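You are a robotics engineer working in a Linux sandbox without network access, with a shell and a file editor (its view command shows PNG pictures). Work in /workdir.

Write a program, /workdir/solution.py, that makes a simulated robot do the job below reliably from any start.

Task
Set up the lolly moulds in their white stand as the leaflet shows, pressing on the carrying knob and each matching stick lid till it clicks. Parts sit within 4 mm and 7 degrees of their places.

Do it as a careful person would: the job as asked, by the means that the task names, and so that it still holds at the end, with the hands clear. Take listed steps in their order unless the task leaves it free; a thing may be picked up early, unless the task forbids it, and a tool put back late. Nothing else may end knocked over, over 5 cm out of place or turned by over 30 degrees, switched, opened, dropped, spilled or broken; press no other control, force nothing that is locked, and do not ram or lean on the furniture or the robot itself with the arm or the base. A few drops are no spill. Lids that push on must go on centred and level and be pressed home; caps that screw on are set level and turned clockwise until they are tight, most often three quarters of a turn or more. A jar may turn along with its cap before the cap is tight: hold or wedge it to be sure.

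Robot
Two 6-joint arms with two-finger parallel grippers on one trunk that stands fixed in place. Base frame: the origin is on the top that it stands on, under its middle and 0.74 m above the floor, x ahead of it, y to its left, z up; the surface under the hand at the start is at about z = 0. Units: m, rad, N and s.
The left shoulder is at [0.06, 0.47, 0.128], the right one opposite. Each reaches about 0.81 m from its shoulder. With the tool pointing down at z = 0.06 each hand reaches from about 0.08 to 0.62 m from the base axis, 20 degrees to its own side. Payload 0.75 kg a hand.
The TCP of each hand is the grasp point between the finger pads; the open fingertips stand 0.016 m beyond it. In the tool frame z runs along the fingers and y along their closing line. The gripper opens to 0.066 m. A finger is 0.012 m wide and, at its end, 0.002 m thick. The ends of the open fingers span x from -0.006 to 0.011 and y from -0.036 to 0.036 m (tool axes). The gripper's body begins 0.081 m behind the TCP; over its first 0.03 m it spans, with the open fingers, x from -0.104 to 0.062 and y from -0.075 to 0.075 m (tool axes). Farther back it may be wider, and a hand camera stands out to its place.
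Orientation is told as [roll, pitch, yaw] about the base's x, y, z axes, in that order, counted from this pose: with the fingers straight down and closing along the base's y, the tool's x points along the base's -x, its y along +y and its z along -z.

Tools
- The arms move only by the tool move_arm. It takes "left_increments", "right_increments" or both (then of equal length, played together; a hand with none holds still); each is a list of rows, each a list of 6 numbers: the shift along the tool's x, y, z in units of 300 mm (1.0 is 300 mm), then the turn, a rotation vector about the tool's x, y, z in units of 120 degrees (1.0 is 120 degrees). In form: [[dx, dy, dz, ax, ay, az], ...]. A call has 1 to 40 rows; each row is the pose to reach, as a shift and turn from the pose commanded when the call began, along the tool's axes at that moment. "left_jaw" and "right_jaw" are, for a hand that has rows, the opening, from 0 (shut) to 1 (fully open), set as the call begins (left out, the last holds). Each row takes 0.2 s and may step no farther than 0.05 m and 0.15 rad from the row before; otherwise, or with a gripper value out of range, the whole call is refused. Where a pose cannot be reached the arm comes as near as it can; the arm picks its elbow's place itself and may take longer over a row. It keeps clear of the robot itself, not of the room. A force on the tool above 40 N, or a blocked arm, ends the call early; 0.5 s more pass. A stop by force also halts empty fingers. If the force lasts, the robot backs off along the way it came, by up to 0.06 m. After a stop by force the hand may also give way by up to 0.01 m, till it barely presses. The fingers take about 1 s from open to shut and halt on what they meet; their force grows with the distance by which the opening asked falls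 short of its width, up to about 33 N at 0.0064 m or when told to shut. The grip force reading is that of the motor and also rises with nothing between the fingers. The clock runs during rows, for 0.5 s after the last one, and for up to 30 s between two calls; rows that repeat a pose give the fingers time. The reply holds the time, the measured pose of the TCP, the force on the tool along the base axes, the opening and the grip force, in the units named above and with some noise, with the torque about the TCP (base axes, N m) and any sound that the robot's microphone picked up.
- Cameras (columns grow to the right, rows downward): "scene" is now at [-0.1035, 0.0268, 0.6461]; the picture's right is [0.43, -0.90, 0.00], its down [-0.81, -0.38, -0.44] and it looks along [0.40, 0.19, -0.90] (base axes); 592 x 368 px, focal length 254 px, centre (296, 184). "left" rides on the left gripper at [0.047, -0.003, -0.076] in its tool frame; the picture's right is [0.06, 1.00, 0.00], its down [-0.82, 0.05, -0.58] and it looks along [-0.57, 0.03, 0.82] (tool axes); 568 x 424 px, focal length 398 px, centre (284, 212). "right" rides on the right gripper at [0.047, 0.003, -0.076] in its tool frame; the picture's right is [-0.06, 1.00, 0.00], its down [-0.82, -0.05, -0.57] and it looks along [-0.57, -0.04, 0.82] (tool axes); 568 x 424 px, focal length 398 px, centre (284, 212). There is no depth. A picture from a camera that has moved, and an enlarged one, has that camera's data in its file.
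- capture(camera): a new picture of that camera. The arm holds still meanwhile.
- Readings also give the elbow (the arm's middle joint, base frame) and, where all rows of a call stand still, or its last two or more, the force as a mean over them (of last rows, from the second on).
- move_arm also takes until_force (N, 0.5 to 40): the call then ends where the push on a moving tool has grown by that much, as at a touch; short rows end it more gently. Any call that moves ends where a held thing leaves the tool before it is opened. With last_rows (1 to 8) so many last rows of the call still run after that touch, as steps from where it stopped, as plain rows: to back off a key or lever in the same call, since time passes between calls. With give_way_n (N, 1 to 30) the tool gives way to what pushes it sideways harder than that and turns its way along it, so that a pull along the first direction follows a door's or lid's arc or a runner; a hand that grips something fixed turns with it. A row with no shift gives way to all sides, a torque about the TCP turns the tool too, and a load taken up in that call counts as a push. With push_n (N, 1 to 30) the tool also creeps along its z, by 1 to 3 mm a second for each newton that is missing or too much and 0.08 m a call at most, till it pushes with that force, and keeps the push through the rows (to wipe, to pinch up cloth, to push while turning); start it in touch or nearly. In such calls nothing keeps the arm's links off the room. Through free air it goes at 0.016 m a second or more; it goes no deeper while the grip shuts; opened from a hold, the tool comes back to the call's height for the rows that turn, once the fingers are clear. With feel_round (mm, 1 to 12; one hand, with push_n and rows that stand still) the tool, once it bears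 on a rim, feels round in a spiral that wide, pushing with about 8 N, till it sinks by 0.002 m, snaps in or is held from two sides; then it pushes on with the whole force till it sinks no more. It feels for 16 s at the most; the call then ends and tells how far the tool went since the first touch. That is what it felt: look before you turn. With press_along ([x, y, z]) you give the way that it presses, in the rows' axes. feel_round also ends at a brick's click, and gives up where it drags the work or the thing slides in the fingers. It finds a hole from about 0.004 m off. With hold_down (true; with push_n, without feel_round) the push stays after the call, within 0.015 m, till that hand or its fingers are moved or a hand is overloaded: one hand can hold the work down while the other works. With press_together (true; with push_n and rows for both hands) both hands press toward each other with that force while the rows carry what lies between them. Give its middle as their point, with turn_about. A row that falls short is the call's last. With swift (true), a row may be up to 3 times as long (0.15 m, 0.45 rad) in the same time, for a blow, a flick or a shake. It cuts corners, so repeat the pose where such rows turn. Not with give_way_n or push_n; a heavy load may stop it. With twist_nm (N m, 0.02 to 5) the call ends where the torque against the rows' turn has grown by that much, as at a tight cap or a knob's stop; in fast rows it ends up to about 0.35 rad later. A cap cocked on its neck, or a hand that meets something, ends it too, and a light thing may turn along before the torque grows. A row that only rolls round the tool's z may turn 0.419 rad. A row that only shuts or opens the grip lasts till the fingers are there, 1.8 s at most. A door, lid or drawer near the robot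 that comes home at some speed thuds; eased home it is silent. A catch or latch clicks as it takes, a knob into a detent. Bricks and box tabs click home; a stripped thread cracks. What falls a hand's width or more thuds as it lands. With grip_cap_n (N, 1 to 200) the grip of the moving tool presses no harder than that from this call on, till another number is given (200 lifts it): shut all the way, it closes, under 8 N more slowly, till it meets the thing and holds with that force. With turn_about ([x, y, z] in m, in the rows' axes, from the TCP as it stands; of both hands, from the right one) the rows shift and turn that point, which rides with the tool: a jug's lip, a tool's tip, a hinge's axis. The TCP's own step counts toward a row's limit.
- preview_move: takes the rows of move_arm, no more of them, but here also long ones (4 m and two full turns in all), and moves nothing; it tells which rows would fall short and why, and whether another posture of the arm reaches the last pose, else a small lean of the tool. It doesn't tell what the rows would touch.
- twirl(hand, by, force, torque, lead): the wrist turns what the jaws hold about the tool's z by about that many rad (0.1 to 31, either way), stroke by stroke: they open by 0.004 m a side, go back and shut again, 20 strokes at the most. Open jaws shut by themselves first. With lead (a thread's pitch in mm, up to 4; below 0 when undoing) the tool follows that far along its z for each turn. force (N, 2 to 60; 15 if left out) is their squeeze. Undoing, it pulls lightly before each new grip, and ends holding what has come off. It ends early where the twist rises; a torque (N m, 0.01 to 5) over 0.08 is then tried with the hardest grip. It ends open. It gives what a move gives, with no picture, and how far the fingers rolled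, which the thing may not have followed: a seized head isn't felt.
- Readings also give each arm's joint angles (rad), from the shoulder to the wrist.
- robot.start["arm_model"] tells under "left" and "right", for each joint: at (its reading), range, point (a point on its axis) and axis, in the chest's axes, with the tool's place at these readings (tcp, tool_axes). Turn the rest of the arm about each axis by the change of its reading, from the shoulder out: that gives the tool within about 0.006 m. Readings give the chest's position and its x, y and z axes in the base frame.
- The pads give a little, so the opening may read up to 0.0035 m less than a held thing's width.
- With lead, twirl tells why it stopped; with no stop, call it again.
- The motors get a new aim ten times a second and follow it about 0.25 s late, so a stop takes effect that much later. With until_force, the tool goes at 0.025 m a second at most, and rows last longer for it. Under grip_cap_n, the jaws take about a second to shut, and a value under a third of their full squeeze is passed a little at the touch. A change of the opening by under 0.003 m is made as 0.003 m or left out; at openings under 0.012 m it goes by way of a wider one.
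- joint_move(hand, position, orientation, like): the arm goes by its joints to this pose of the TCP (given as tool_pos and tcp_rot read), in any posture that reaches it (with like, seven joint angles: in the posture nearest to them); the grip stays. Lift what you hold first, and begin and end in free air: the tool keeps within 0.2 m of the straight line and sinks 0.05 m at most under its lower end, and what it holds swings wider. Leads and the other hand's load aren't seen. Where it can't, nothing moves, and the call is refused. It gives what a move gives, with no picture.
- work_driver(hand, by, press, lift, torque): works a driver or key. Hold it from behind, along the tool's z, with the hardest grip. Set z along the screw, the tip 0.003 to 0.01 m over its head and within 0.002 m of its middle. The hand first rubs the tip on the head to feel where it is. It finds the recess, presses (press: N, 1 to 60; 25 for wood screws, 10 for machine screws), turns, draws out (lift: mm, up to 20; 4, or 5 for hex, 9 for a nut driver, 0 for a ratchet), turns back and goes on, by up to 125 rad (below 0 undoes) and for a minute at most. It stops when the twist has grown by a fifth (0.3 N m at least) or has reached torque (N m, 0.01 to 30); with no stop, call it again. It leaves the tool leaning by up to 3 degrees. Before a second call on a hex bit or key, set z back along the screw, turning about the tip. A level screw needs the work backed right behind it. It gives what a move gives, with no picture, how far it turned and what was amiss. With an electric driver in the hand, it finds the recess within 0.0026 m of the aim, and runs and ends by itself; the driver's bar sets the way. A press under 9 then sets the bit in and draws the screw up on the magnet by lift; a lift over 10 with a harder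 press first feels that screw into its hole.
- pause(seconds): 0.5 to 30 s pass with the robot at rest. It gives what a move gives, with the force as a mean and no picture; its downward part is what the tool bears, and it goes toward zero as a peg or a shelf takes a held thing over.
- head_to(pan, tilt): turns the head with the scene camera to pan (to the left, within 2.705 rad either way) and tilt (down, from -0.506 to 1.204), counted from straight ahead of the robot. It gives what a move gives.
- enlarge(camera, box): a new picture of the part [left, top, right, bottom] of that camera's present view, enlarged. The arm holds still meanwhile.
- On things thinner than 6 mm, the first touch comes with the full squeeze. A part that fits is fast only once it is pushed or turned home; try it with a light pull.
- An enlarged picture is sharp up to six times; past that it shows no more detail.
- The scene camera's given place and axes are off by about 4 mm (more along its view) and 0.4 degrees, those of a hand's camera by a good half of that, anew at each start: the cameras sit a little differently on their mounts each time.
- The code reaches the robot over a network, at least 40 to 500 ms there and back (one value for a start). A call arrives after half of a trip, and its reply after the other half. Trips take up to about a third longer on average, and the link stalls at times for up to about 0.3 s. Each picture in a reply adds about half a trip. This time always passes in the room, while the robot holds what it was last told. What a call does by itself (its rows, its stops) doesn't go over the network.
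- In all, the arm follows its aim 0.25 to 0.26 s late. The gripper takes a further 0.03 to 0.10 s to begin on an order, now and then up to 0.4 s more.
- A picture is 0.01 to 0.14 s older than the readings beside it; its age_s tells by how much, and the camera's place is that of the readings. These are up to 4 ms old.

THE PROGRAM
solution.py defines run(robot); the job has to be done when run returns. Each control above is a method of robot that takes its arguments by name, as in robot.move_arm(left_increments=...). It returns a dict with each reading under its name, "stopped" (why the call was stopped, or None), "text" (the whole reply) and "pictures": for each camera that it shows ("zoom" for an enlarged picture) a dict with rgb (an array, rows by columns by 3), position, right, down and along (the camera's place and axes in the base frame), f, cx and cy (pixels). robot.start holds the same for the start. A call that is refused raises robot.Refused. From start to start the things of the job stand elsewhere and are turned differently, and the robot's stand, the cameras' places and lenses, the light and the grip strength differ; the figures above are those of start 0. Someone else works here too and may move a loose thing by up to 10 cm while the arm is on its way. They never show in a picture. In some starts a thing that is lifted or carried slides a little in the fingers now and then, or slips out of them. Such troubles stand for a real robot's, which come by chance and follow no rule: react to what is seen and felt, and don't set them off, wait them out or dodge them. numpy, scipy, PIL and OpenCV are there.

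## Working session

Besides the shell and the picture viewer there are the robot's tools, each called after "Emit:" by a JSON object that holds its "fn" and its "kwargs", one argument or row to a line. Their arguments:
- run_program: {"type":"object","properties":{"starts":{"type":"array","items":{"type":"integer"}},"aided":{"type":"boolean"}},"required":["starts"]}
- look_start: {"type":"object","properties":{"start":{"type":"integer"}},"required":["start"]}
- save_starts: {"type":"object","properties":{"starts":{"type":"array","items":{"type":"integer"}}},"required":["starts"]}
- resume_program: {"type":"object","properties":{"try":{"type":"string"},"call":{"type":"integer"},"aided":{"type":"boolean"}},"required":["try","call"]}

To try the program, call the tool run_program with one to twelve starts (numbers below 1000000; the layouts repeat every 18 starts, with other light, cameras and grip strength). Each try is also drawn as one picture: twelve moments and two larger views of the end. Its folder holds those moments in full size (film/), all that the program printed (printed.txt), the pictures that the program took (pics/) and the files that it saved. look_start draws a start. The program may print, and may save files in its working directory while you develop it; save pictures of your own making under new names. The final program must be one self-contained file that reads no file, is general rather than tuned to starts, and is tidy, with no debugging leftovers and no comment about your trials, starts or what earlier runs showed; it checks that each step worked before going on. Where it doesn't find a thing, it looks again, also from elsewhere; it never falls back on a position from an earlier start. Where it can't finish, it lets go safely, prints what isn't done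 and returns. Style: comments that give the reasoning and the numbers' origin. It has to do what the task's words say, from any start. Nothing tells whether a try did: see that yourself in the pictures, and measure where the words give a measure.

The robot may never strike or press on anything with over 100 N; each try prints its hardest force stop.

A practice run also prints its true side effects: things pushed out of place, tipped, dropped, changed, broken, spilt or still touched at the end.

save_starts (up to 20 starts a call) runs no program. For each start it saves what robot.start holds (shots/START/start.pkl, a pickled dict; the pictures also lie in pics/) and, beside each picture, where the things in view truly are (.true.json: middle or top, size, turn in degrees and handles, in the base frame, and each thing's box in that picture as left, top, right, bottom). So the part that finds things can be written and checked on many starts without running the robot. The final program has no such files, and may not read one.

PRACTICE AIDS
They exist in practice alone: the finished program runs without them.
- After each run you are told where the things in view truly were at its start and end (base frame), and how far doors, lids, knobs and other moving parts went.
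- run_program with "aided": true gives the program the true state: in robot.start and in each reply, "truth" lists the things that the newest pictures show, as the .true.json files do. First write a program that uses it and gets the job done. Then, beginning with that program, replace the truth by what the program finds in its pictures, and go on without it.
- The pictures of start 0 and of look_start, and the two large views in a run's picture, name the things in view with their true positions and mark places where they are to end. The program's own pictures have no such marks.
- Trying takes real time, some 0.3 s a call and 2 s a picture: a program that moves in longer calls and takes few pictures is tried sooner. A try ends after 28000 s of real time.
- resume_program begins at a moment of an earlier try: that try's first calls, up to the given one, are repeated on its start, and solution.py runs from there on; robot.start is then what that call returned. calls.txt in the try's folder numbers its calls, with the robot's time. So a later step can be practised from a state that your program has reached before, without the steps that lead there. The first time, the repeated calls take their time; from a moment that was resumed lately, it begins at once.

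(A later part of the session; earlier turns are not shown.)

```bash
cd /workdir; for r in runs/015_start5 runs/015_start16; do echo == $r; grep -E "SINK|SETBACK|press|regain|CARRY|LAY|PICK|PUT|TAKE" $r/log.txt | cut -c1-170 | head -120; done
```

```text
== runs/015_start5
[63 84s]    SINK True at [-0.2 -0.3 18. ] tilt [0.1 0.1] yaw -60.2 -> at [ 0.8 -1.   8.5] tilt [-0.2 -0.9] yaw -60.2 F [-2.1  2.6  1.1]
[64 85s]      before press [ 6.2 -6.6  2.4] at [ 0.5 -1.6  1.3] tilt [0.  0.3] yaw -60.1 False
[65 86s]      press F [ 1.2 -0.1 10. ] at [ 0.8 -1.5  1.1] tilt [0.2 0.2] yaw -60.1 
[66 87s]      press F [-2.6  1.7 13.6] at [ 1.2 -1.7  0.9] tilt [0.  0.1] yaw -60.1 
[67 88s]      press F [ 3.8 -3.5 21.9] at [ 1.2 -0.9 -0.1] tilt [ 0.1 -0. ] yaw -60.1 CLICK
[100 116s]    SINK True at [-0.3 -0.4 48. ] tilt [-0.2 -0. ] yaw -0.0 -> at [ 0.9  0.  40.4] tilt [-0.4 -1. ] yaw -0.0 F [-6.9  7.8 -2.3]
[131 143s]    SINK False at [-0.2  0.8 47.7] tilt [ 0.2 -0.1] yaw 0.2 -> at [ 1.   0.8 44.7] tilt [ 0.1 -0.6] yaw 0.3 F [-2.8  3.1  5. ]
[144 152s]    SINK False at [-1.1  0.2 50.3] tilt [-0.1  0.2] yaw 0.4 -> at [-1.4  0.9 44.7] tilt [-0.2 -0.2] yaw 0.3 F [-2.6  4.   9.1]
[155 160s]    SINK False at [-0.4 -0.4 46.4] tilt [-0.  -0.2] yaw -0.1 -> at [-0.9 -0.4 45.2] tilt [-0.  -0.2] yaw -0.1 F [-4.6  4.2  5.5]
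[164 167s]    SINK False at [-1.  -0.1 47.4] tilt [-0.3 -0.4] yaw -0.1 -> at [-1.6  0.6 45.2] tilt [-0.3 -0.8] yaw -0.1 F [-4.7  7.2  3.8]
[172 173s]    SINK False at [ 0.5 -0.4 48.2] tilt [-0.3  0.2] yaw 0.0 -> at [ 0.9 -0.7 45.3] tilt [-0.5 -0.1] yaw 0.2 F [-3.8  4.6  6.2]
[183 181s]    SINK False at [-0.8  0.9 47.1] tilt [-0.3 -0.1] yaw -0.4 -> at [-2.1  1.3 45. ] tilt [-0.2 -0.1] yaw -0.4 F [-4.5  3.2  4.9]
[192 189s]    SINK True at [-0.7 -1.4 48. ] tilt [-0.1  0.1] yaw -0.3 -> at [ 2.3 -3.4 36.2] tilt [-0.9 -1.6] yaw 0.0 F [-4.6  5.1 -1.6]
[231 228s]    SINK True at [-0.4  0.4 49.6] tilt [-0.4 -0.3] yaw -0.1 -> at [ 0.9 -0.6 39.7] tilt [-1.1 -1.5] yaw -0.3 F [-2.8  2.5  0.1]
[264 259s]    SINK True at [ 0.1  0.4 48.1] tilt [ 0.3 -0.3] yaw -0.3 -> at [ 0.8 -0.5 38. ] tilt [ 0.3 -1.3] yaw -0.4 F [-2.9  1.3  0.8]
[295 292s]    SINK False at [-0.8  0.3 47.2] tilt [-0.7 -0. ] yaw -0.1 -> at [ 0.  -0.1 43.3] tilt [-0.8 -0.5] yaw -0.0 F [-1.1  0.4  8.2]
[305 301s]    SINK False at [-0.3 -0.4 46.9] tilt [ 0.1 -0.1] yaw 0.3 -> at [ 0.3 -1.1 45.1] tilt [-0.2 -0.4] yaw 0.3 F [-4.4  3.9  6.3]
[315 311s]    SINK False at [-1.2  1.  49.4] tilt [-0.2 -0.3] yaw -0.1 -> at [-1.6  1.1 44.8] tilt [-0.2 -0.7] yaw -0.3 F [-5.4  3.3  4. ]
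[325 320s]    SINK True at [-1.6 -0.1 48.1] tilt [-0.1 -0.3] yaw 0.0 -> at [ 2.2 -1.  36.8] tilt [-0.4 -2. ] yaw -0.0 F [-4.1  3.1  0.4]
[357 353s]    SINK False at [-1.5 -0.  47. ] tilt [-0.2  0. ] yaw 0.1 -> at [-0.6  0.7 44.4] tilt [-0.1 -0.6] yaw 0.0 F [-3.9  3.9  7. ]
[367 361s]    SINK True at [-1.4  0.4 49.7] tilt [-0.1  0.1] yaw 0.1 -> at [ 0.2 -8.5 39.4] tilt [-1.  -1.5] yaw 0.7 F [-3.1  6.8 10.5]
[369 364s]    regain teal mould 0.95 [ 47.5  -2.5 -34.1] [ 2.1 50.1 -0.3]
[370 365s] SETBACK the teal mould is stuck in its slot
[387 383s]    SINK False at [-0.8  0.2 49. ] tilt [-0.1 -0.1] yaw 0.1 -> at [-2.3  0.6 45.5] tilt [ 1.  -0.6] yaw 0.5 F [-5.1  3.6 11.1]
[398 391s]    SINK False at [-0.7  0.4 46.8] tilt [-0.  -0.6] yaw 0.1 -> at [-1.9  1.7 45. ] tilt [ 0.5 -0.8] yaw 0.4 F [-3.1 -0.1  5.1]
[408 399s]    SINK False at [-0.4 -0.6 46.9] tilt [-0.3 -0.1] yaw -0.1 -> at [ 0.5  0.7 44.7] tilt [ 0.3 -0.7] yaw 0.1 F [-4.1  2.   7.6]
[417 406s]    SINK False at [-1.6 -0.4 48.5] tilt [ 0.  -0.1] yaw -0.2 -> at [-0.2 -0.2 44.7] tilt [ 0.4 -1.3] yaw 0.1 F [-7.   2.5  6.2]
[429 415s]    SINK True at [ 0.  -0.6 47.3] tilt [-0.2  0.1] yaw 0.4 -> at [ 1.6 -0.1 37.9] tilt [ 0.2 -1.5] yaw 0.7 F [-2.3  0.9  0.3]
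[476 470s]    SINK False at [ 0.2  0.1 11.8] tilt [ 0.4 -0.6] yaw 0.2 -> at [ 0.6 -0.   7.1] tilt [ 0.6 -0.2] yaw 0.2 F [-2.9  4.   1.2]
[488 482s]    SINK False at [-0.1 -0.4 13.2] tilt [ 0.  -0.7] yaw 0.0 -> at [ 1.6 -0.7  7.2] tilt [ 0.1 -0.6] yaw 0.0 F [-5.8  5.4  4.8]
[498 496s]    SINK True at [-0.1 -0.  11.9] tilt [ 0.4 -0.7] yaw 0.2 -> at [-0.9 -0.4  1.5] tilt [0.6 0.4] yaw 0.2 F [ 0.9 -0.7  8.1]
[499 497s]      before press [ 5.5 -7.3  3.6] at [-0.9  0.1  1.8] tilt [ 0.5 -0.5] yaw 0.1 False
[500 499s]      press F [-0.8  0.3 11.7] at [-2.2  0.2  1. ] tilt [ 0.5 -0.4] yaw -0.0 
[501 500s]      press F [ 1.4 -2.  17.1] at [-2.7 -0.3 -0.3] tilt [ 0.4 -0.4] yaw -0.1 CLICK
[550 551s]    SINK True at [0.3 0.2 9.5] tilt [-2.4 -0.2] yaw 0.1 -> at [0.9 0.4 1.4] tilt [-2.6 -1.2] yaw -0.1 F [-4.4  4.1  1.6]
[551 552s]      before press [ 5.2 -6.6  0.7] at [0.9 1.  1.2] tilt [-2.1 -0.1] yaw -0.5 False
[552 554s]      press F [ 0.2 -1.  10.9] at [1.4 1.  0.9] tilt [-2.   0.1] yaw -0.4 
[553 555s]      press F [ 0.6 -1.5 14.6] at [1.8 0.9 0.8] tilt [-2.1 -0. ] yaw -0.1 
[554 556s]      press F [ 2.4 -2.5 19.6] at [ 1.8  1.1 -0.3] tilt [-2.1 -0.1] yaw 0.0 CLICK
[602 609s]    SINK False at [-0.6  0.2 10.7] tilt [0.4 0. ] yaw 0.1 -> at [ 1.6 -0.6  6.5] tilt [ 0.3 -0.1] yaw -0.0 F [-0.7  0.9  8.5]
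[613 619s]    SINK False at [ 0.2 -0.6 10.6] tilt [ 0.2 -0.3] yaw -0.1 -> at [ 0.5 -0.8  7.2] tilt [ 0.3 -0.2] yaw -0.2 F [-1.9  3.6  5. ]
[624 629s]    SINK True at [-0.2 -0.6  9.8] tilt [-0.1 -0. ] yaw -0.1 -> at [-1.1 -0.3  2.7] tilt [0.4 1. ] yaw -0.2 F [-2.1  0.6  0.2]
[625 630s]      before press [ 4.6 -5.6  2.4] at [-0.5 -0.3  1.9] tilt [ 0.5 -0.4] yaw -0.1 False
[626 631s]      press F [ 0.2 -0.7 11.1] at [-1.5 -0.5  1.6] tilt [ 0.4 -0.2] yaw -0.1 
[627 632s]      press F [ 2.  -1.7 16.6] at [-1.7 -0.5  1.3] tilt [ 0.4 -0.1] yaw -0.1 
[628 633s]      press F [ 0.2 -0.4 20. ] at [-2.4 -0.5  0.1] tilt [0.4 0.1] yaw -0.1 CLICK
[670 688s]    SINK True at [ 0.6  0.1 10.2] tilt [0.5 0.4] yaw -0.1 -> at [ 0.7 -0.   2.7] tilt [ 0.4 -0.2] yaw -0.1 F [ 1.6 -0.3  2.7]
[671 690s]      before press [ 8.5 -4.5  2.7] at [0.6 0.  2.3] tilt [-0.1  1.2] yaw 0.1 False
[672 692s]      press F [ 2.9 -0.7 12.3] at [1.5 0.1 1.8] tilt [-0.1  1.2] yaw 0.1 
[673 693s]      press F [ 2.7 -0.3 15.5] at [1.8 0.1 1.7] tilt [-0.1  1.1] yaw -0.0 
[674 694s]      press F [-2.1  2.4 17.8] at [ 2.1 -0.5  0.7] tilt [-0.2  0.8] yaw -0.0 CLICK
[717 742s]    SINK False at [-0.2 -0.3 11. ] tilt [1.7 0.2] yaw -0.4 -> at [ 0.8 -0.4  7.1] tilt [1.6 0.5] yaw -0.4 F [-3.2  3.4  2. ]
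[730 752s]    SINK False at [ 1.2 -0.6 13.1] tilt [ 1.3 -0.1] yaw 0.1 -> at [ 1.  -1.   7.2] tilt [1.3 0.6] yaw -0.3 F [-4.8  3.6  2.7]
[740 761s]    SINK False at [ 0.8 -0.4 10. ] tilt [ 1.6 -0.2] yaw -0.0 -> at [ 0.9 -0.5  7.2] tilt [ 1.6 -0. ] yaw -0.1 F [-2.4  1.8  4.8]
[753 772s]    SINK False at [1.3 0.1 8.8] tilt [1.2 0.2] yaw 0.0 -> at [1.5 0.5 7.4] tilt [1.4 0.3] yaw 0.0 F [-2.6  1.6  3. ]
[764 782s]    SINK False at [-1.3 -0.7 11.8] tilt [1.5 0. ] yaw 0.1 -> at [ 0.3 -1.5  6.8] tilt [1.4 0.1] yaw -0.2 F [-1.5  2.3  7.3]
[777 792s]    SINK False at [ 0.9 -0.5  8.6] tilt [1.8 0.1] yaw -0.1 -> at [ 0.7 -0.7  7.4] tilt [1.9 0.3] yaw -0.0 F [-4.1  2.9  4.2]
[790 803s]    SINK False at [ 0.6  0.7 10.4] tilt [ 1.6 -0.1] yaw -0.3 -> at [-0.   0.5  7.3] tilt [1.6 0.3] yaw -0.2 F [-3.1  2.9  5.9]
[802 813s]    SINK False at [-0.8 -0.7  9.3] tilt [ 1.8 -0. ] yaw 0.1 -> at [-0.5 -2.   7.1] tilt [1.6 0.1] yaw -0.0 F [0.3 0.2 4.3]
[812 822s]    SINK False at [2.2 0.2 9.5] tilt [ 1.5 -0.1] yaw 0.3 -> at [2.9 0.9 7.5] tilt [ 1.6 -0. ] yaw 0.5 F [-3.1  3.1  2.9]
[824 832s]    SINK False at [-2.5 -0.3 13. ] tilt [ 1.5 -0.4] yaw -0.0 -> at [-0.8 -0.1  7.3] tilt [ 1.7 -0.2] yaw -0.0 F [-1.7  1.2  6.5]
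[836 842s]    SINK False at [ 1.6 -1.8 10.4] tilt [ 1.9 -0.4] yaw -0.0 -> at [ 1.7 -1.2  7.1] tilt [ 2.1 -0.1] yaw -0.1 F [-4.4  3.7  5.1]
[847 852s]    SINK False at [ 0.6  1.9 12.7] tilt [ 1.3 -0.6] yaw -0.1 -> at [1.2 3.1 7.2] tilt [ 1.8 -0.2] yaw 0.3 F [-2.3  3.1  7.3]
[857 861s]    SINK False at [-0.4 -2.2 11.3] tilt [ 1.7 -0.2] yaw -0.1 -> at [-0.8 -1.9  7.2] tilt [2.  0.4] yaw -0.0 F [-2.5  2.7  5.4]
[860 865s] SETBACK the yellow lid doesn't find its opening
[879 881s]    SINK False at [ 0.9 -0.1 10.2] tilt [ 2.2 -0.3] yaw 0.0 -> at [ 1.6 -0.9  7.4] tilt [ 1.9 -0.2] yaw 0.0 F [-0.5  0.3  5.2]
[890 890s]    SINK True at [-0.2 -0.  11.9] tilt [ 1.2 -0.1] yaw -0.1 -> at [-1.3 -0.5  1.5] tilt [1.5 1.5] yaw -0.1 F [-2.3  2.3  4.1]
[891 891s]      before press [ 4.5 -4.2  2.8] at [-1.5 -0.6  1.8] tilt [ 1.6 -0.2] yaw 0.1 False
[892 892s]      press F [-2.6  0.9  9.5] at [-2.3 -0.6  1.4] tilt [ 1.6 -0. ] yaw 0.1 
[893 893s]      press F [ 2.3 -1.4 18. ] at [-2.1 -0.7  1.1] tilt [ 1.6 -0. ] yaw 0.1 
[894 895s]      press F [-2.   0.9 17.8] at [-2.8 -0.8 -0. ] tilt [1.6 0.3] yaw 0.1 CLICK
[939 943s]    SINK True at [ 0.2  0.3 10.7] tilt [-0.7  0.5] yaw -0.0 -> at [0.4 0.2 2.1] tilt [-0.4  1.4] yaw -0.1 F [-0.5  0.6  3.8]
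[940 944s]      before press [ 6.  -3.5  2. ] at [0.9 0.5 2. ] tilt [-0.3  0.2] yaw 0.2 False
[941 946s]      press F [0.9 0.2 8.9] at [-0.1  0.6  1.7] tilt [-0.2  0.4] yaw 0.3 
[942 947s]      press F [ 2.2 -1.4 14.9] at [-0.6  0.4  1.4] tilt [-0.5  0.5] yaw 0.2 
[943 948s]      press F [ 3.9 -3.3 19.9] at [-1.   1.   0.3] tilt [-0.5  0.4] yaw 0.1 CLICK
== runs/015_start16
[63 76s]    SINK False at [-0.  -0.6 14.7] tilt [ 0.3 -0.1] yaw -60.0 -> at [ 0.9 -0.3 11. ] tilt [ 0.7 -0.2] yaw -60.1 F [-1.8  1.   3.3]
[77 85s]    SINK False at [-0.7 -0.  14.1] tilt [0.3 0.2] yaw -59.9 -> at [ 2.1 -1.7 13.6] tilt [-0.1 -0.3] yaw -59.9 F [ 1.9 -0.6  1.8]
[90 94s]    SINK True at [ 1.  -0.3 19.8] tilt [-0.3 -0.5] yaw -59.8 -> at [-0.6  0.8  6.9] tilt [0.8 0.4] yaw -59.8 F [-0.6  1.7  1.7]
[91 95s]      before press [ 7.  -7.2  3.5] at [-1.  -0.1  1.6] tilt [-0.1 -0.1] yaw -59.9 False
[92 96s]      press F [-3.3  2.5 11.2] at [-1.8  1.4  1.1] tilt [ 0.1 -0. ] yaw -60.1 
[93 97s]      press F [ 6.5 -5.8 18.3] at [-1.7  1.8  0.3] tilt [0.1 0.2] yaw -60.0 CLICK
[101 102s] CARRY caL(z92 w28 a15 c0.3) [-0.1  0.1  0. ]
[140 134s]    SINK True at [ 0.2 -0.1 50.1] tilt [ 0.1 -0.2] yaw 0.1 -> at [-0.3  0.4 39.8] tilt [0.7 0.3] yaw 0.1 F [ 0.7 -0.1  2.6]
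[174 164s]    SINK False at [-0.3 -0.1 47.2] tilt [0.2 0.6] yaw 0.3 -> at [ 0.7 -1.3 45. ] tilt [0.1 0.5] yaw 0.3 F [-4.5  4.6  4.5]
[183 171s]    SINK False at [ 0.6 -0.2 46.8] tilt [0.2 0.2] yaw -0.0 -> at [ 0.5 -0.4 45. ] tilt [0.3 0.3] yaw 0.0 F [-4.3  4.9  5.1]
[195 179s]    SINK False at [ 1.2 -1.3 49.5] tilt [-0.3 -0.1] yaw -0.0 -> at [ 0.5  0.8 45.9] tilt [0.3 0.3] yaw -0.0 F [-5.7  6.5  7.8]
[206 188s]    SINK False at [ 1.8 -0.4 48.7] tilt [0.2 0.2] yaw 0.1 -> at [ 2.  -0.7 45.2] tilt [0.5 0.4] yaw 0.4 F [-5.7  7.2  3.1]
[217 197s]    SINK False at [ 0.   0.3 48.7] tilt [ 0.2 -0.4] yaw -0.2 -> at [-1.   0.2 45.5] tilt [ 0.4 -0. ] yaw -0.1 F [-0.3  1.6  8.2]
[229 206s]    SINK False at [ 1.3 -2.5 52.5] tilt [-0.2 -0. ] yaw 0.4 -> at [ 0.1 -2.6 45.6] tilt [0.5 0.6] yaw 0.2 F [-6.3  7.3  4.4]
[238 214s]    SINK False at [ 0.7  0.6 50.2] tilt [-0. -0.] yaw -0.1 -> at [ 0.6  1.3 45.2] tilt [0.4 0.2] yaw -0.1 F [-4.5  4.1  6.5]
[249 224s]    SINK False at [-1.  -1.3 48.6] tilt [0.4 0.3] yaw 0.1 -> at [ 0.1 -2.8 45. ] tilt [0.3 0.2] yaw -0.0 F [-3.4  6.2  1.5]
[258 232s]    SINK False at [ 2.7 -1.6 48.3] tilt [0.5 0.2] yaw -0.2 -> at [ 2.9 -1.9 45.2] tilt [0.6 0.3] yaw -0.1 F [-4.9  5.4  2.9]
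[269 241s]    SINK False at [-0.9  1.1 49.9] tilt [-0.7 -0.2] yaw -0.2 -> at [-2.1  2.1 44.6] tilt [0.  0.3] yaw -0.1 F [-2.8  6.2  5. ]
[276 246s]    SINK False at [ 0.7 -3.5 49. ] tilt [0.6 0.2] yaw -0.0 -> at [ 1.1 -2.  45.2] tilt [0.7 0.3] yaw -0.0 F [-1.3  2.4  7.5]
[287 254s]    SINK False at [ 1.5  2.  48.6] tilt [ 0.3 -0. ] yaw 0.0 -> at [ 0.7  1.6 45.4] tilt [0.4 0.2] yaw -0.1 F [-3.6  3.7  7.5]
[296 263s]    SINK False at [-1.7 -1.8 48.6] tilt [0.2 0.1] yaw 0.1 -> at [-2.4 -1.5 45.7] tilt [0.4 0.3] yaw 0.1 F [-3.   4.3  7.8]
[299 266s] SETBACK the yellow mould doesn't find its opening
[313 281s]    SINK False at [ 0.4 -0.7 48.4] tilt [0.2 0.2] yaw 0.3 -> at [-0.2  0.7 42.3] tilt [0.7 0.8] yaw -0.0 F [-3.2  2.7  7. ]
[314 282s]    regain yellow mould None [0. 0. 0.] [0. 0. 0.]
[318 286s]    regain yellow mould 0.71 [ -4.1 -11.1   2.8] [ 7.5 -1.7  3. ]
[323 291s]    SINK True at [ 1.2 -0.7 48.7] tilt [-0.   0.5] yaw 0.2 -> at [ 0.1  0.1 40.1] tilt [0.7 0.8] yaw 0.4 F [1.  0.  1.9]
[325 293s]    regain yellow mould None [0. 0. 0.] [0. 0. 0.]
[354 325s]    SINK True at [ 0.2 -1.1 47.4] tilt [0.3 0.4] yaw -0.0 -> at [-1.8  1.2 37. ] tilt [1.6 0.9] yaw -0.1 F [-4.   7.  -1.5]
[386 357s]    SINK False at [ 0.5 -0.5 46.8] tilt [0.1 0.3] yaw 0.0 -> at [ 0.7 -0.9 44.4] tilt [0.2 0.5] yaw 0.0 F [-2.   2.4  6.2]
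[396 365s]    SINK False at [ 1.1 -0.2 47. ] tilt [-0.3  0.1] yaw 0.2 -> at [-0.2 -0.  44.2] tilt [-0.   0.4] yaw -0.0 F [0.  0.6 5.5]
[405 372s]    SINK True at [ 1.2 -0.2 48.3] tilt [ 0.2 -0.3] yaw -0.2 -> at [ 0.9  1.8 40.1] tilt [1.2 0.3] yaw -0.2 F [-0.6  0.5  1.7]
[437 403s]    SINK True at [ 0.6 -0.3 48. ] tilt [0.2 0.4] yaw -0.1 -> at [-0.7 -0.9 39. ] tilt [0.9 1.3] yaw -0.0 F [-3.5  4.1 -1.3]
[473 435s]    SINK False at [-0.1 -0.5 46.3] tilt [-0.1  0.5] yaw 0.0 -> at [ 0.7 -1.2 44.3] tilt [-0.1  0.5] yaw 0.0 F [-1.9  2.   5.6]
[486 444s]    SINK False at [ 0.8 -1.  48.5] tilt [0.3 0.3] yaw -0.0 -> at [-1.  -3.  44.7] tilt [0.5 1.1] yaw 0.1 F [-3.7  4.2  4.3]
[500 454s]    SINK True at [ 0.8  0.2 46.2] tilt [0.2 0.2] yaw -0.0 -> at [ 0.4  0.1 39.8] tilt [0.8 0.7] yaw -0.0 F [0.1 0.2 1.5]
[547 515s]    SINK True at [ 0.6 -0.5 10.1] tilt [1.  1.1] yaw -0.7 -> at [-2.4  0.9  1.8] tilt [2.  1.6] yaw -0.8 F [-5.5  5.5 -0.2]
[548 517s]      before press [ 8.8 -7.3  1.9] at [-1.8  0.1  1.4] tilt [0.7 0.5] yaw -0.1 False
[549 518s]      press F [-1.1  1.8  9.6] at [-2.9  1.   1.6] tilt [0.9 0.5] yaw -0.1 
[550 519s]      press F [-0.4  0.6 14. ] at [-3.   1.1  1.5] tilt [0.9 0.5] yaw -0.1 
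[551 521s]      press F [ 5.1 -5.1 22.4] at [-2.6  0.5  0.1] tilt [0.8 0.5] yaw -0.1 CLICK
[596 572s]    SINK False at [-0.6  0.4 10.3] tilt [ 0.8 -1.8] yaw -0.1 -> at [-0.2 -0.3  7.2] tilt [ 0.8 -1.7] yaw -0.2 F [-2.1  1.9  4.6]
[608 582s]    SINK False at [-0.  -0.6 12.5] tilt [ 1.  -1.9] yaw -0.1 -> at [ 0.8 -0.9  7.4] tilt [ 1.5 -1.8] yaw -0.1 F [-4.6  4.7  1.6]
[625 594s]    SINK True at [-0.7 -1.4 12.7] tilt [ 0.4 -2.6] yaw 0.1 -> at [-2.   0.2  1.1] tilt [ 1.9 -1.7] yaw 0.0 F [-5.   7.   3.2]
[626 595s]      before press [ 6.3 -7.1  2.4] at [-2.2  0.2  1.1] tilt [ 0.9 -2.3] yaw 0.0 False
[627 596s]      press F [-2.3  1.2 11.4] at [-2.6  0.9  1. ] tilt [ 1.  -2.1] yaw -0.1 
[628 597s]      press F [ 0.1 -1.3 16.8] at [-2.6  1.   0.9] tilt [ 1.1 -2.1] yaw -0.1 
[629 598s]      press F [ 1.4 -2.1 22.5] at [-2.9  1.2 -0.1] tilt [ 1.2 -2. ] yaw -0.1 CLICK
[679 651s]    SINK True at [0.1 0.6 9.7] tilt [-1.3  0.9] yaw -0.0 -> at [ 0.8 -0.9  1.2] tilt [-2.4  0.4] yaw 0.0 F [-2.3  4.7  1.8]
[680 652s]      before press [ 4.1 -6.8  1. ] at [1.2 0.2 1.3] tilt [-0.9  0.9] yaw 0.1 False
[681 654s]      press F [-0.8  1.5 10. ] at [ 1.6 -0.2  1.1] tilt [-1.   0.8] yaw 0.1 
[682 655s]      press F [-0.2  0.2 15.7] at [ 1.8 -0.6  1. ] tilt [-1.1  0.7] yaw 0.0 
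[683 656s]      press F [ 1.5 -2.2 20.1] at [ 1.7 -1.1 -0.2] tilt [-1.4  0.6] yaw 0.1 CLICK
[734 712s]    SINK False at [-0.2  0.4  9.3] tilt [-0.1  0.4] yaw -0.1 -> at [-1.2  1.6  7.4] tilt [-0.1  0.4] yaw -0.1 F [-4.7  3.   4.6]
[745 722s]    SINK False at [ 0.7  0.1 11.1] tilt [-0.2  0.7] yaw 0.1 -> at [-0.3  1.6  7.4] tilt [-0.3  0.7] yaw -0.0 F [-4.6  3.6  7.2]
[753 729s]    SINK True at [ 0.2  0.2 13.6] tilt [-0.2  0.9] yaw -0.0 -> at [ 0.4 -1.2  1.6] tilt [-1.3 -0.1] yaw -0.0 F [-3.2  1.5  5.7]
[754 731s]      before press [ 5.2 -4.5  3.8] at [ 0.2 -0.9  1.5] tilt [-0.4  0.6] yaw 0.1 False
[755 732s]      press F [-2.9  2.8 14.1] at [-0.1 -1.1  1.3] tilt [-0.3  0.8] yaw 0.1 
[756 733s]      press F [-2.4  1.4 19.3] at [ 0.5 -1.3  0.3] tilt [-0.4  0.6] yaw 0.1 CLICK
[805 783s]    SINK False at [-0.8  0.6 11.5] tilt [-0.2  0.4] yaw -0.0 -> at [0.1 2.4 7.7] tilt [-0.2 -0.1] yaw -0.4 F [-3.6  4.4  3.8]
[816 791s]    SINK False at [0.1 0.4 8.9] tilt [-0.5  0.4] yaw -0.2 -> at [-0.1  0.4  5.8] tilt [-0.8  0.2] yaw -0.2 F [-2.6  3.4  6.9]
[828 801s]    SINK False at [-0.2 -0.5  9.4] tilt [0.1 0.5] yaw -0.1 -> at [-0.1  0.2  5.4] tilt [-0.2 -0. ] yaw 0.1 F [-1.   1.6  7. ]
[839 811s]    SINK False at [-0.5  0.3  9.6] tilt [-0.4 -0.1] yaw -0.5 -> at [-1.2  1.3  7.1] tilt [-0.4 -0.1] yaw -0.5 F [-1.9  0.9  4. ]
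[847 818s]    SINK True at [ 1.  -0.7 13.6] tilt [-0.4  0.3] yaw -0.1 -> at [ 0.5 -2.5  1.5] tilt [-1.7 -0.4] yaw 0.4 F [ 0.2 -0.7  2.6]
[848 819s]      before press [ 4.6 -5.4  2. ] at [ 0.3 -1.6  1.1] tilt [-0.2  0.4] yaw -0.1 False
[849 820s]      press F [-0.6  1.2 12. ] at [ 0.4 -2.1  1. ] tilt [-0.1  0.6] yaw -0.1 
[850 821s]      press F [-1.7  1.3 15.1] at [ 0.8 -2.6 -0.1] tilt [-0.4  0.3] yaw -0.1 CLICK
[907 894s]    SINK True at [-0.  -0.6 12.2] tilt [0.6 0.9] yaw 0.2 -> at [0.4 2.3 2.4] tilt [1.7 1.4] yaw 0.2 F [-1.   0.3  0.9]
[908 895s]      before press [ 3.6 -5.5 -0.3] at [0.6 1.9 1. ] tilt [0.4 0.6] yaw 0.1 False
[909 897s]      press F [ 0.5 -1.3  9.8] at [0.4 2.2 0.8] tilt [0.4 0.6] yaw 0.2 
[910 898s]      press F [-1.4  1.2 15. ] at [0.2 2.3 0.6] tilt [0.5 0.7] yaw 0.2 
[911 899s]      press F [ 1.7 -2.4 18.3] at [-0.2  2.1 -0.4] tilt [0.5 0.9] yaw 0.2 CLICK
```

```bash
cd /workdir; cat src/p2_shapes.py
```

```text
# --------------------------------------------------------------------------------------
# The parts of the set, in mm, measured by fitting these models to enlarged pictures
# --------------------------------------------------------------------------------------

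def slab(width, length, radius, z0, z1):
    return np.vstack([oblong(width, length, radius, z0), oblong(width, length, radius, z1)])


def in_mm(solids, rims=(), spacing=1.5):
    return Shape([s * MM for s in solids], [(r * MM, d * MM) for r, d in rims], spacing * MM)


# The stand: origin under its middle, x along the rows. Its floor's edge is too dark to
# show, so the model has only the floor's upper face.
FLOOR_Z, DECK_Z, STUD_Z = 6 * MM, 50 * MM, 63 * MM
SLOTS = [(50 * column, 43 * row) for row in (1, -1) for column in (-1, 0, 1)]
STAND = in_mm([slab(168, 156, 11, 44.5, 50), slab(168, 156, 11, 5.3, 6.2),
               np.vstack([ring(6, 50, 16), ring(6, 62, 16), ring(5, 63, 16)]),
               box((-79, -75), (-70, 70), (6, 45)), box((75, 79), (-70, 70), (6, 45))],
              [(oblong(24.7, 48.5, 0, 50, middle=slot), 5.5) for slot in SLOTS]
              + [(oblong(168, 156, 11, 50), 0)], spacing=2.5)

# A mould: origin in the middle of its bottom, thin along x. It tapers, so its bottom
# enters a slot with 1.5 to 2 mm to spare all round.
MOULD_H = 85 * MM
MOULD = in_mm([np.vstack([oblong(24, 48, 5, 85), oblong(20.5, 45.3, 6, 0)])],
              [(oblong(24, 48, 5, 85), 0), (oblong(20, 44, 4, 85), 0)])

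# A lid: origin in the middle of its plate's underside, z towards the handle, thin along x.
# The solids are plate, plug, stick and handle; the plug has 2 mm to spare in a mould.
LID = in_mm([slab(30, 54, 8, 0, 3.5), slab(16.3, 40, 3, -7, 0),
             blade(3.3, [(5.3, 0), (5.3, -52.5), (2, -58.2)]),
             blade(11.4, [(8, 3.5), (10.8, 35.8), (8.9, 42.7), (4.3, 45.6), (0, 45.8)])])

# The knob: origin in the middle of its foot, which has the hole for the stud.
KNOB_PROFILE = [(13.3, 0), (13.3, 4.8), (10, 15), (8, 78.8), (14, 86), (14, 98), (9.2, 103)]
KNOB = in_mm([np.vstack([ring(*a), ring(*b)]) for a, b in zip(KNOB_PROFILE, KNOB_PROFILE[1:])])

# The wooden drying holder: top, floor and end walls. Lids stand in it or poke into its open sides.
HOLDER = in_mm([slab(72, 276, 4, 62, 70), slab(72, 276, 4, 0, 8),
                box((-33, 33), (-138, -130), (8, 62)), box((-33, 33), (130, 138), (8, 62))],
               [(oblong(72, 276, 4, 70), 0)], spacing=4)

# A leaflet: an A3 sheet that leans back on a steeper prop. Its section, x away from the reader:
LEAFLET_SECTION = np.array([(-96.5, 0), (38.5, 265), (96.5, 0)])
LEAFLET = in_mm([np.vstack([box((x - 0.5, x + 0.5), (-210, 210), [z]) for x, z in LEAFLET_SECTION[k:k + 2]])
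                 for k in (0, 1)], spacing=8)


def skin(corners, spacing):
    """Points all over the hull of the corners."""
    points = []
    for a, b, c in corners[ConvexHull(corners).simplices]:
        n = int(max(np.linalg.norm(b - a), np.linalg.norm(c - a)) / spacing * 1.5) + 1
        points += [a + (b - a) * i / n + (c - a) * j / n for i in range(n + 1) for j in range(n + 1 - i)]
    points = np.vstack([corners, points])
    return points[np.unique(np.round(points / spacing), axis=0, return_index=True)[1]]


def lying(shape, tilted, foot=0.0):
    """The shape's pose when it is tilted so, with its middle over the origin."""
    x, y, _ = carry(tilted, shape.middle)
    return shift(-x, -y, foot - carry(tilted, np.vstack(shape.corners))[:, 2].min()) @ tilted


def resting(shape, tilted, period, foot=0.0):
    """One way to rest, at every 10 degrees of yaw up to the shape's symmetry."""
    return [turn(Z, yaw * DEG) @ lying(shape, tilted, foot) for yaw in range(0, period, 10)]


class Kind:
    """rests: the poses to look for; rare_rests: those after a fall. slack: how far (m, rad) a
    true rest may differ in height and tilt; things that lie may lean on a neighbour."""

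    def __init__(self, name, shape, slack=None, rests=(), rare_rests=()):
        self.name, self.shape, self.slack = name, shape, slack
        self.rests, self.rare_rests = list(rests), list(rare_rests)
        self.skin = np.vstack([skin(corners, shape.radius / 14) for corners in shape.corners])


LEVEL = np.eye(4)
stand_kind = Kind("stand", STAND, (0.1 * MM, 0.1 * DEG), resting(STAND, LEVEL, 180, foot=5.3 * MM))
holder_kind = Kind("holder", HOLDER, (0.3 * MM, 0.3 * DEG), resting(HOLDER, LEVEL, 180))
knob_kind = Kind("knob", KNOB, (1.0 * MM, 1.5 * DEG), resting(KNOB, turn(Y, 90 * DEG), 360),
                 [lying(KNOB, LEVEL)])
mould_kind = Kind("mould", MOULD, (0.3 * MM, 0.5 * DEG), resting(MOULD, LEVEL, 180),
                  resting(MOULD, turn(Y, 91 * DEG), 360) + resting(MOULD, turn(X, 91 * DEG), 360))
# A lid lies on its plate and handle with the stick in the air, or stands in the drying holder.
lid_kind = Kind("lid", LID, (2.0 * MM, 6 * DEG),
                resting(LID, turn(Y, 102 * DEG), 360) + resting(LID, LEVEL, 180, foot=12 * MM))


# --------------------------------------------------------------------------------------
# The hand, in mm along the tool's axes, from the robot's data and from pictures of it
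# --------------------------------------------------------------------------------------

FULL_GAP, FINGERTIP = 66 * MM, 16 * MM
FINGERS = {s: in_mm([np.vstack([box((-2.1, 7.9), (0, 1.7 * s), [16.1]),
                                box((-24, 20), (6 * s, 28.5 * s), [-45])])], spacing=1.0)
           for s in (1, -1)}
JAWS = {s: [FINGERS[s].corners[0], box((-26, 24), (3 * s, 34 * s), (-81, -45)) * MM] for s in (1, -1)}
HAND_BODY = [corners * MM for corners in (
    box((-22, 22), (-75, 75), (-125, -81)),     # the rail of the jaws
    box((-35, 35), (-25, 25), (-235, -81)),     # motor and wrist
    box((-104, -25), (-23, 23), (-150, -85)),   # the bracket on the far side from the camera
    box((36, 62), (-12, 12), (-97, -72)))]      # the camera
FOREARM_SHAPE = in_mm([box((-30, 30), (-45, 45), (-30, 330))], spacing=50)
JAW_SKIN = {s: np.vstack([skin(JAWS[s][0], 4 * MM), skin(JAWS[s][1], 7 * MM)]) for s in (1, -1)}
BODY_SKIN = np.vstack([skin(corners, 9 * MM) for corners in HAND_BODY])


@functools.cache
def hand_points(gap):
    return np.vstack([JAW_SKIN[s] + s * gap / 2 * Y for s in (1, -1)] + [BODY_SKIN])


@functools.cache
def hand_shape(gap):
    return Shape([corners + s * gap / 2 * Y for s in (1, -1) for corners in JAWS[s]] + HAND_BODY, spacing=0.05)
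```

View /workdir/runs/015_start16/film.png

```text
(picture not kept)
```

```bash
cd /workdir; grep -l "feel_round" -r runs/*/calls.txt dev/*.py 2>/dev/null | head; grep -l "push_n" -r runs/*/calls.txt dev/*.py 2>/dev/null | head; ls dev runs; sed -n 120,135p runs/015_start5/calls.txt | cut -c1-250
```

```text
dev:
armerr.py
armerr2.py
base0.py
build.sh
cal.py
chroma.py
colstats.py
det.py
ed.py
exp_steps.py
exp_survey.py
fing.py
fing2.py
fric.py
handshape.py
holder.py
hooks.py
layouts.py
lib.py
mkworld.py
plantest.py
rep.py
shapefit.py
shapefit2.py
sheet.py
stiff.py
util.py
wall.py
why.py

runs:
007_start0
007_start1
007_start2
007_start3
007_start4
007_start5
007_start6
007_start7
007_start8
012_start1
012_start2
012_start3
012_start5
014_start10
014_start11
014_start12
014_start13
014_start14
014_start15
014_start16
014_start17
014_start9
015_start16
015_start5
120 172.7 s capture
121 174.4 s move_arm
122 174.4 s capture
123 174.7 s enlarge
124 176.4 s move_arm
125 176.4 s capture
126 176.8 s enlarge
127 177.8 s move_arm
128 178.6 s move_arm
129 179.3 s move_arm
130 180.1 s move_arm
131 181.1 s move_arm
132 181.1 s capture
133 181.4 s enlarge
134 183.4 s move_arm
135 184.6 s move_arm
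```

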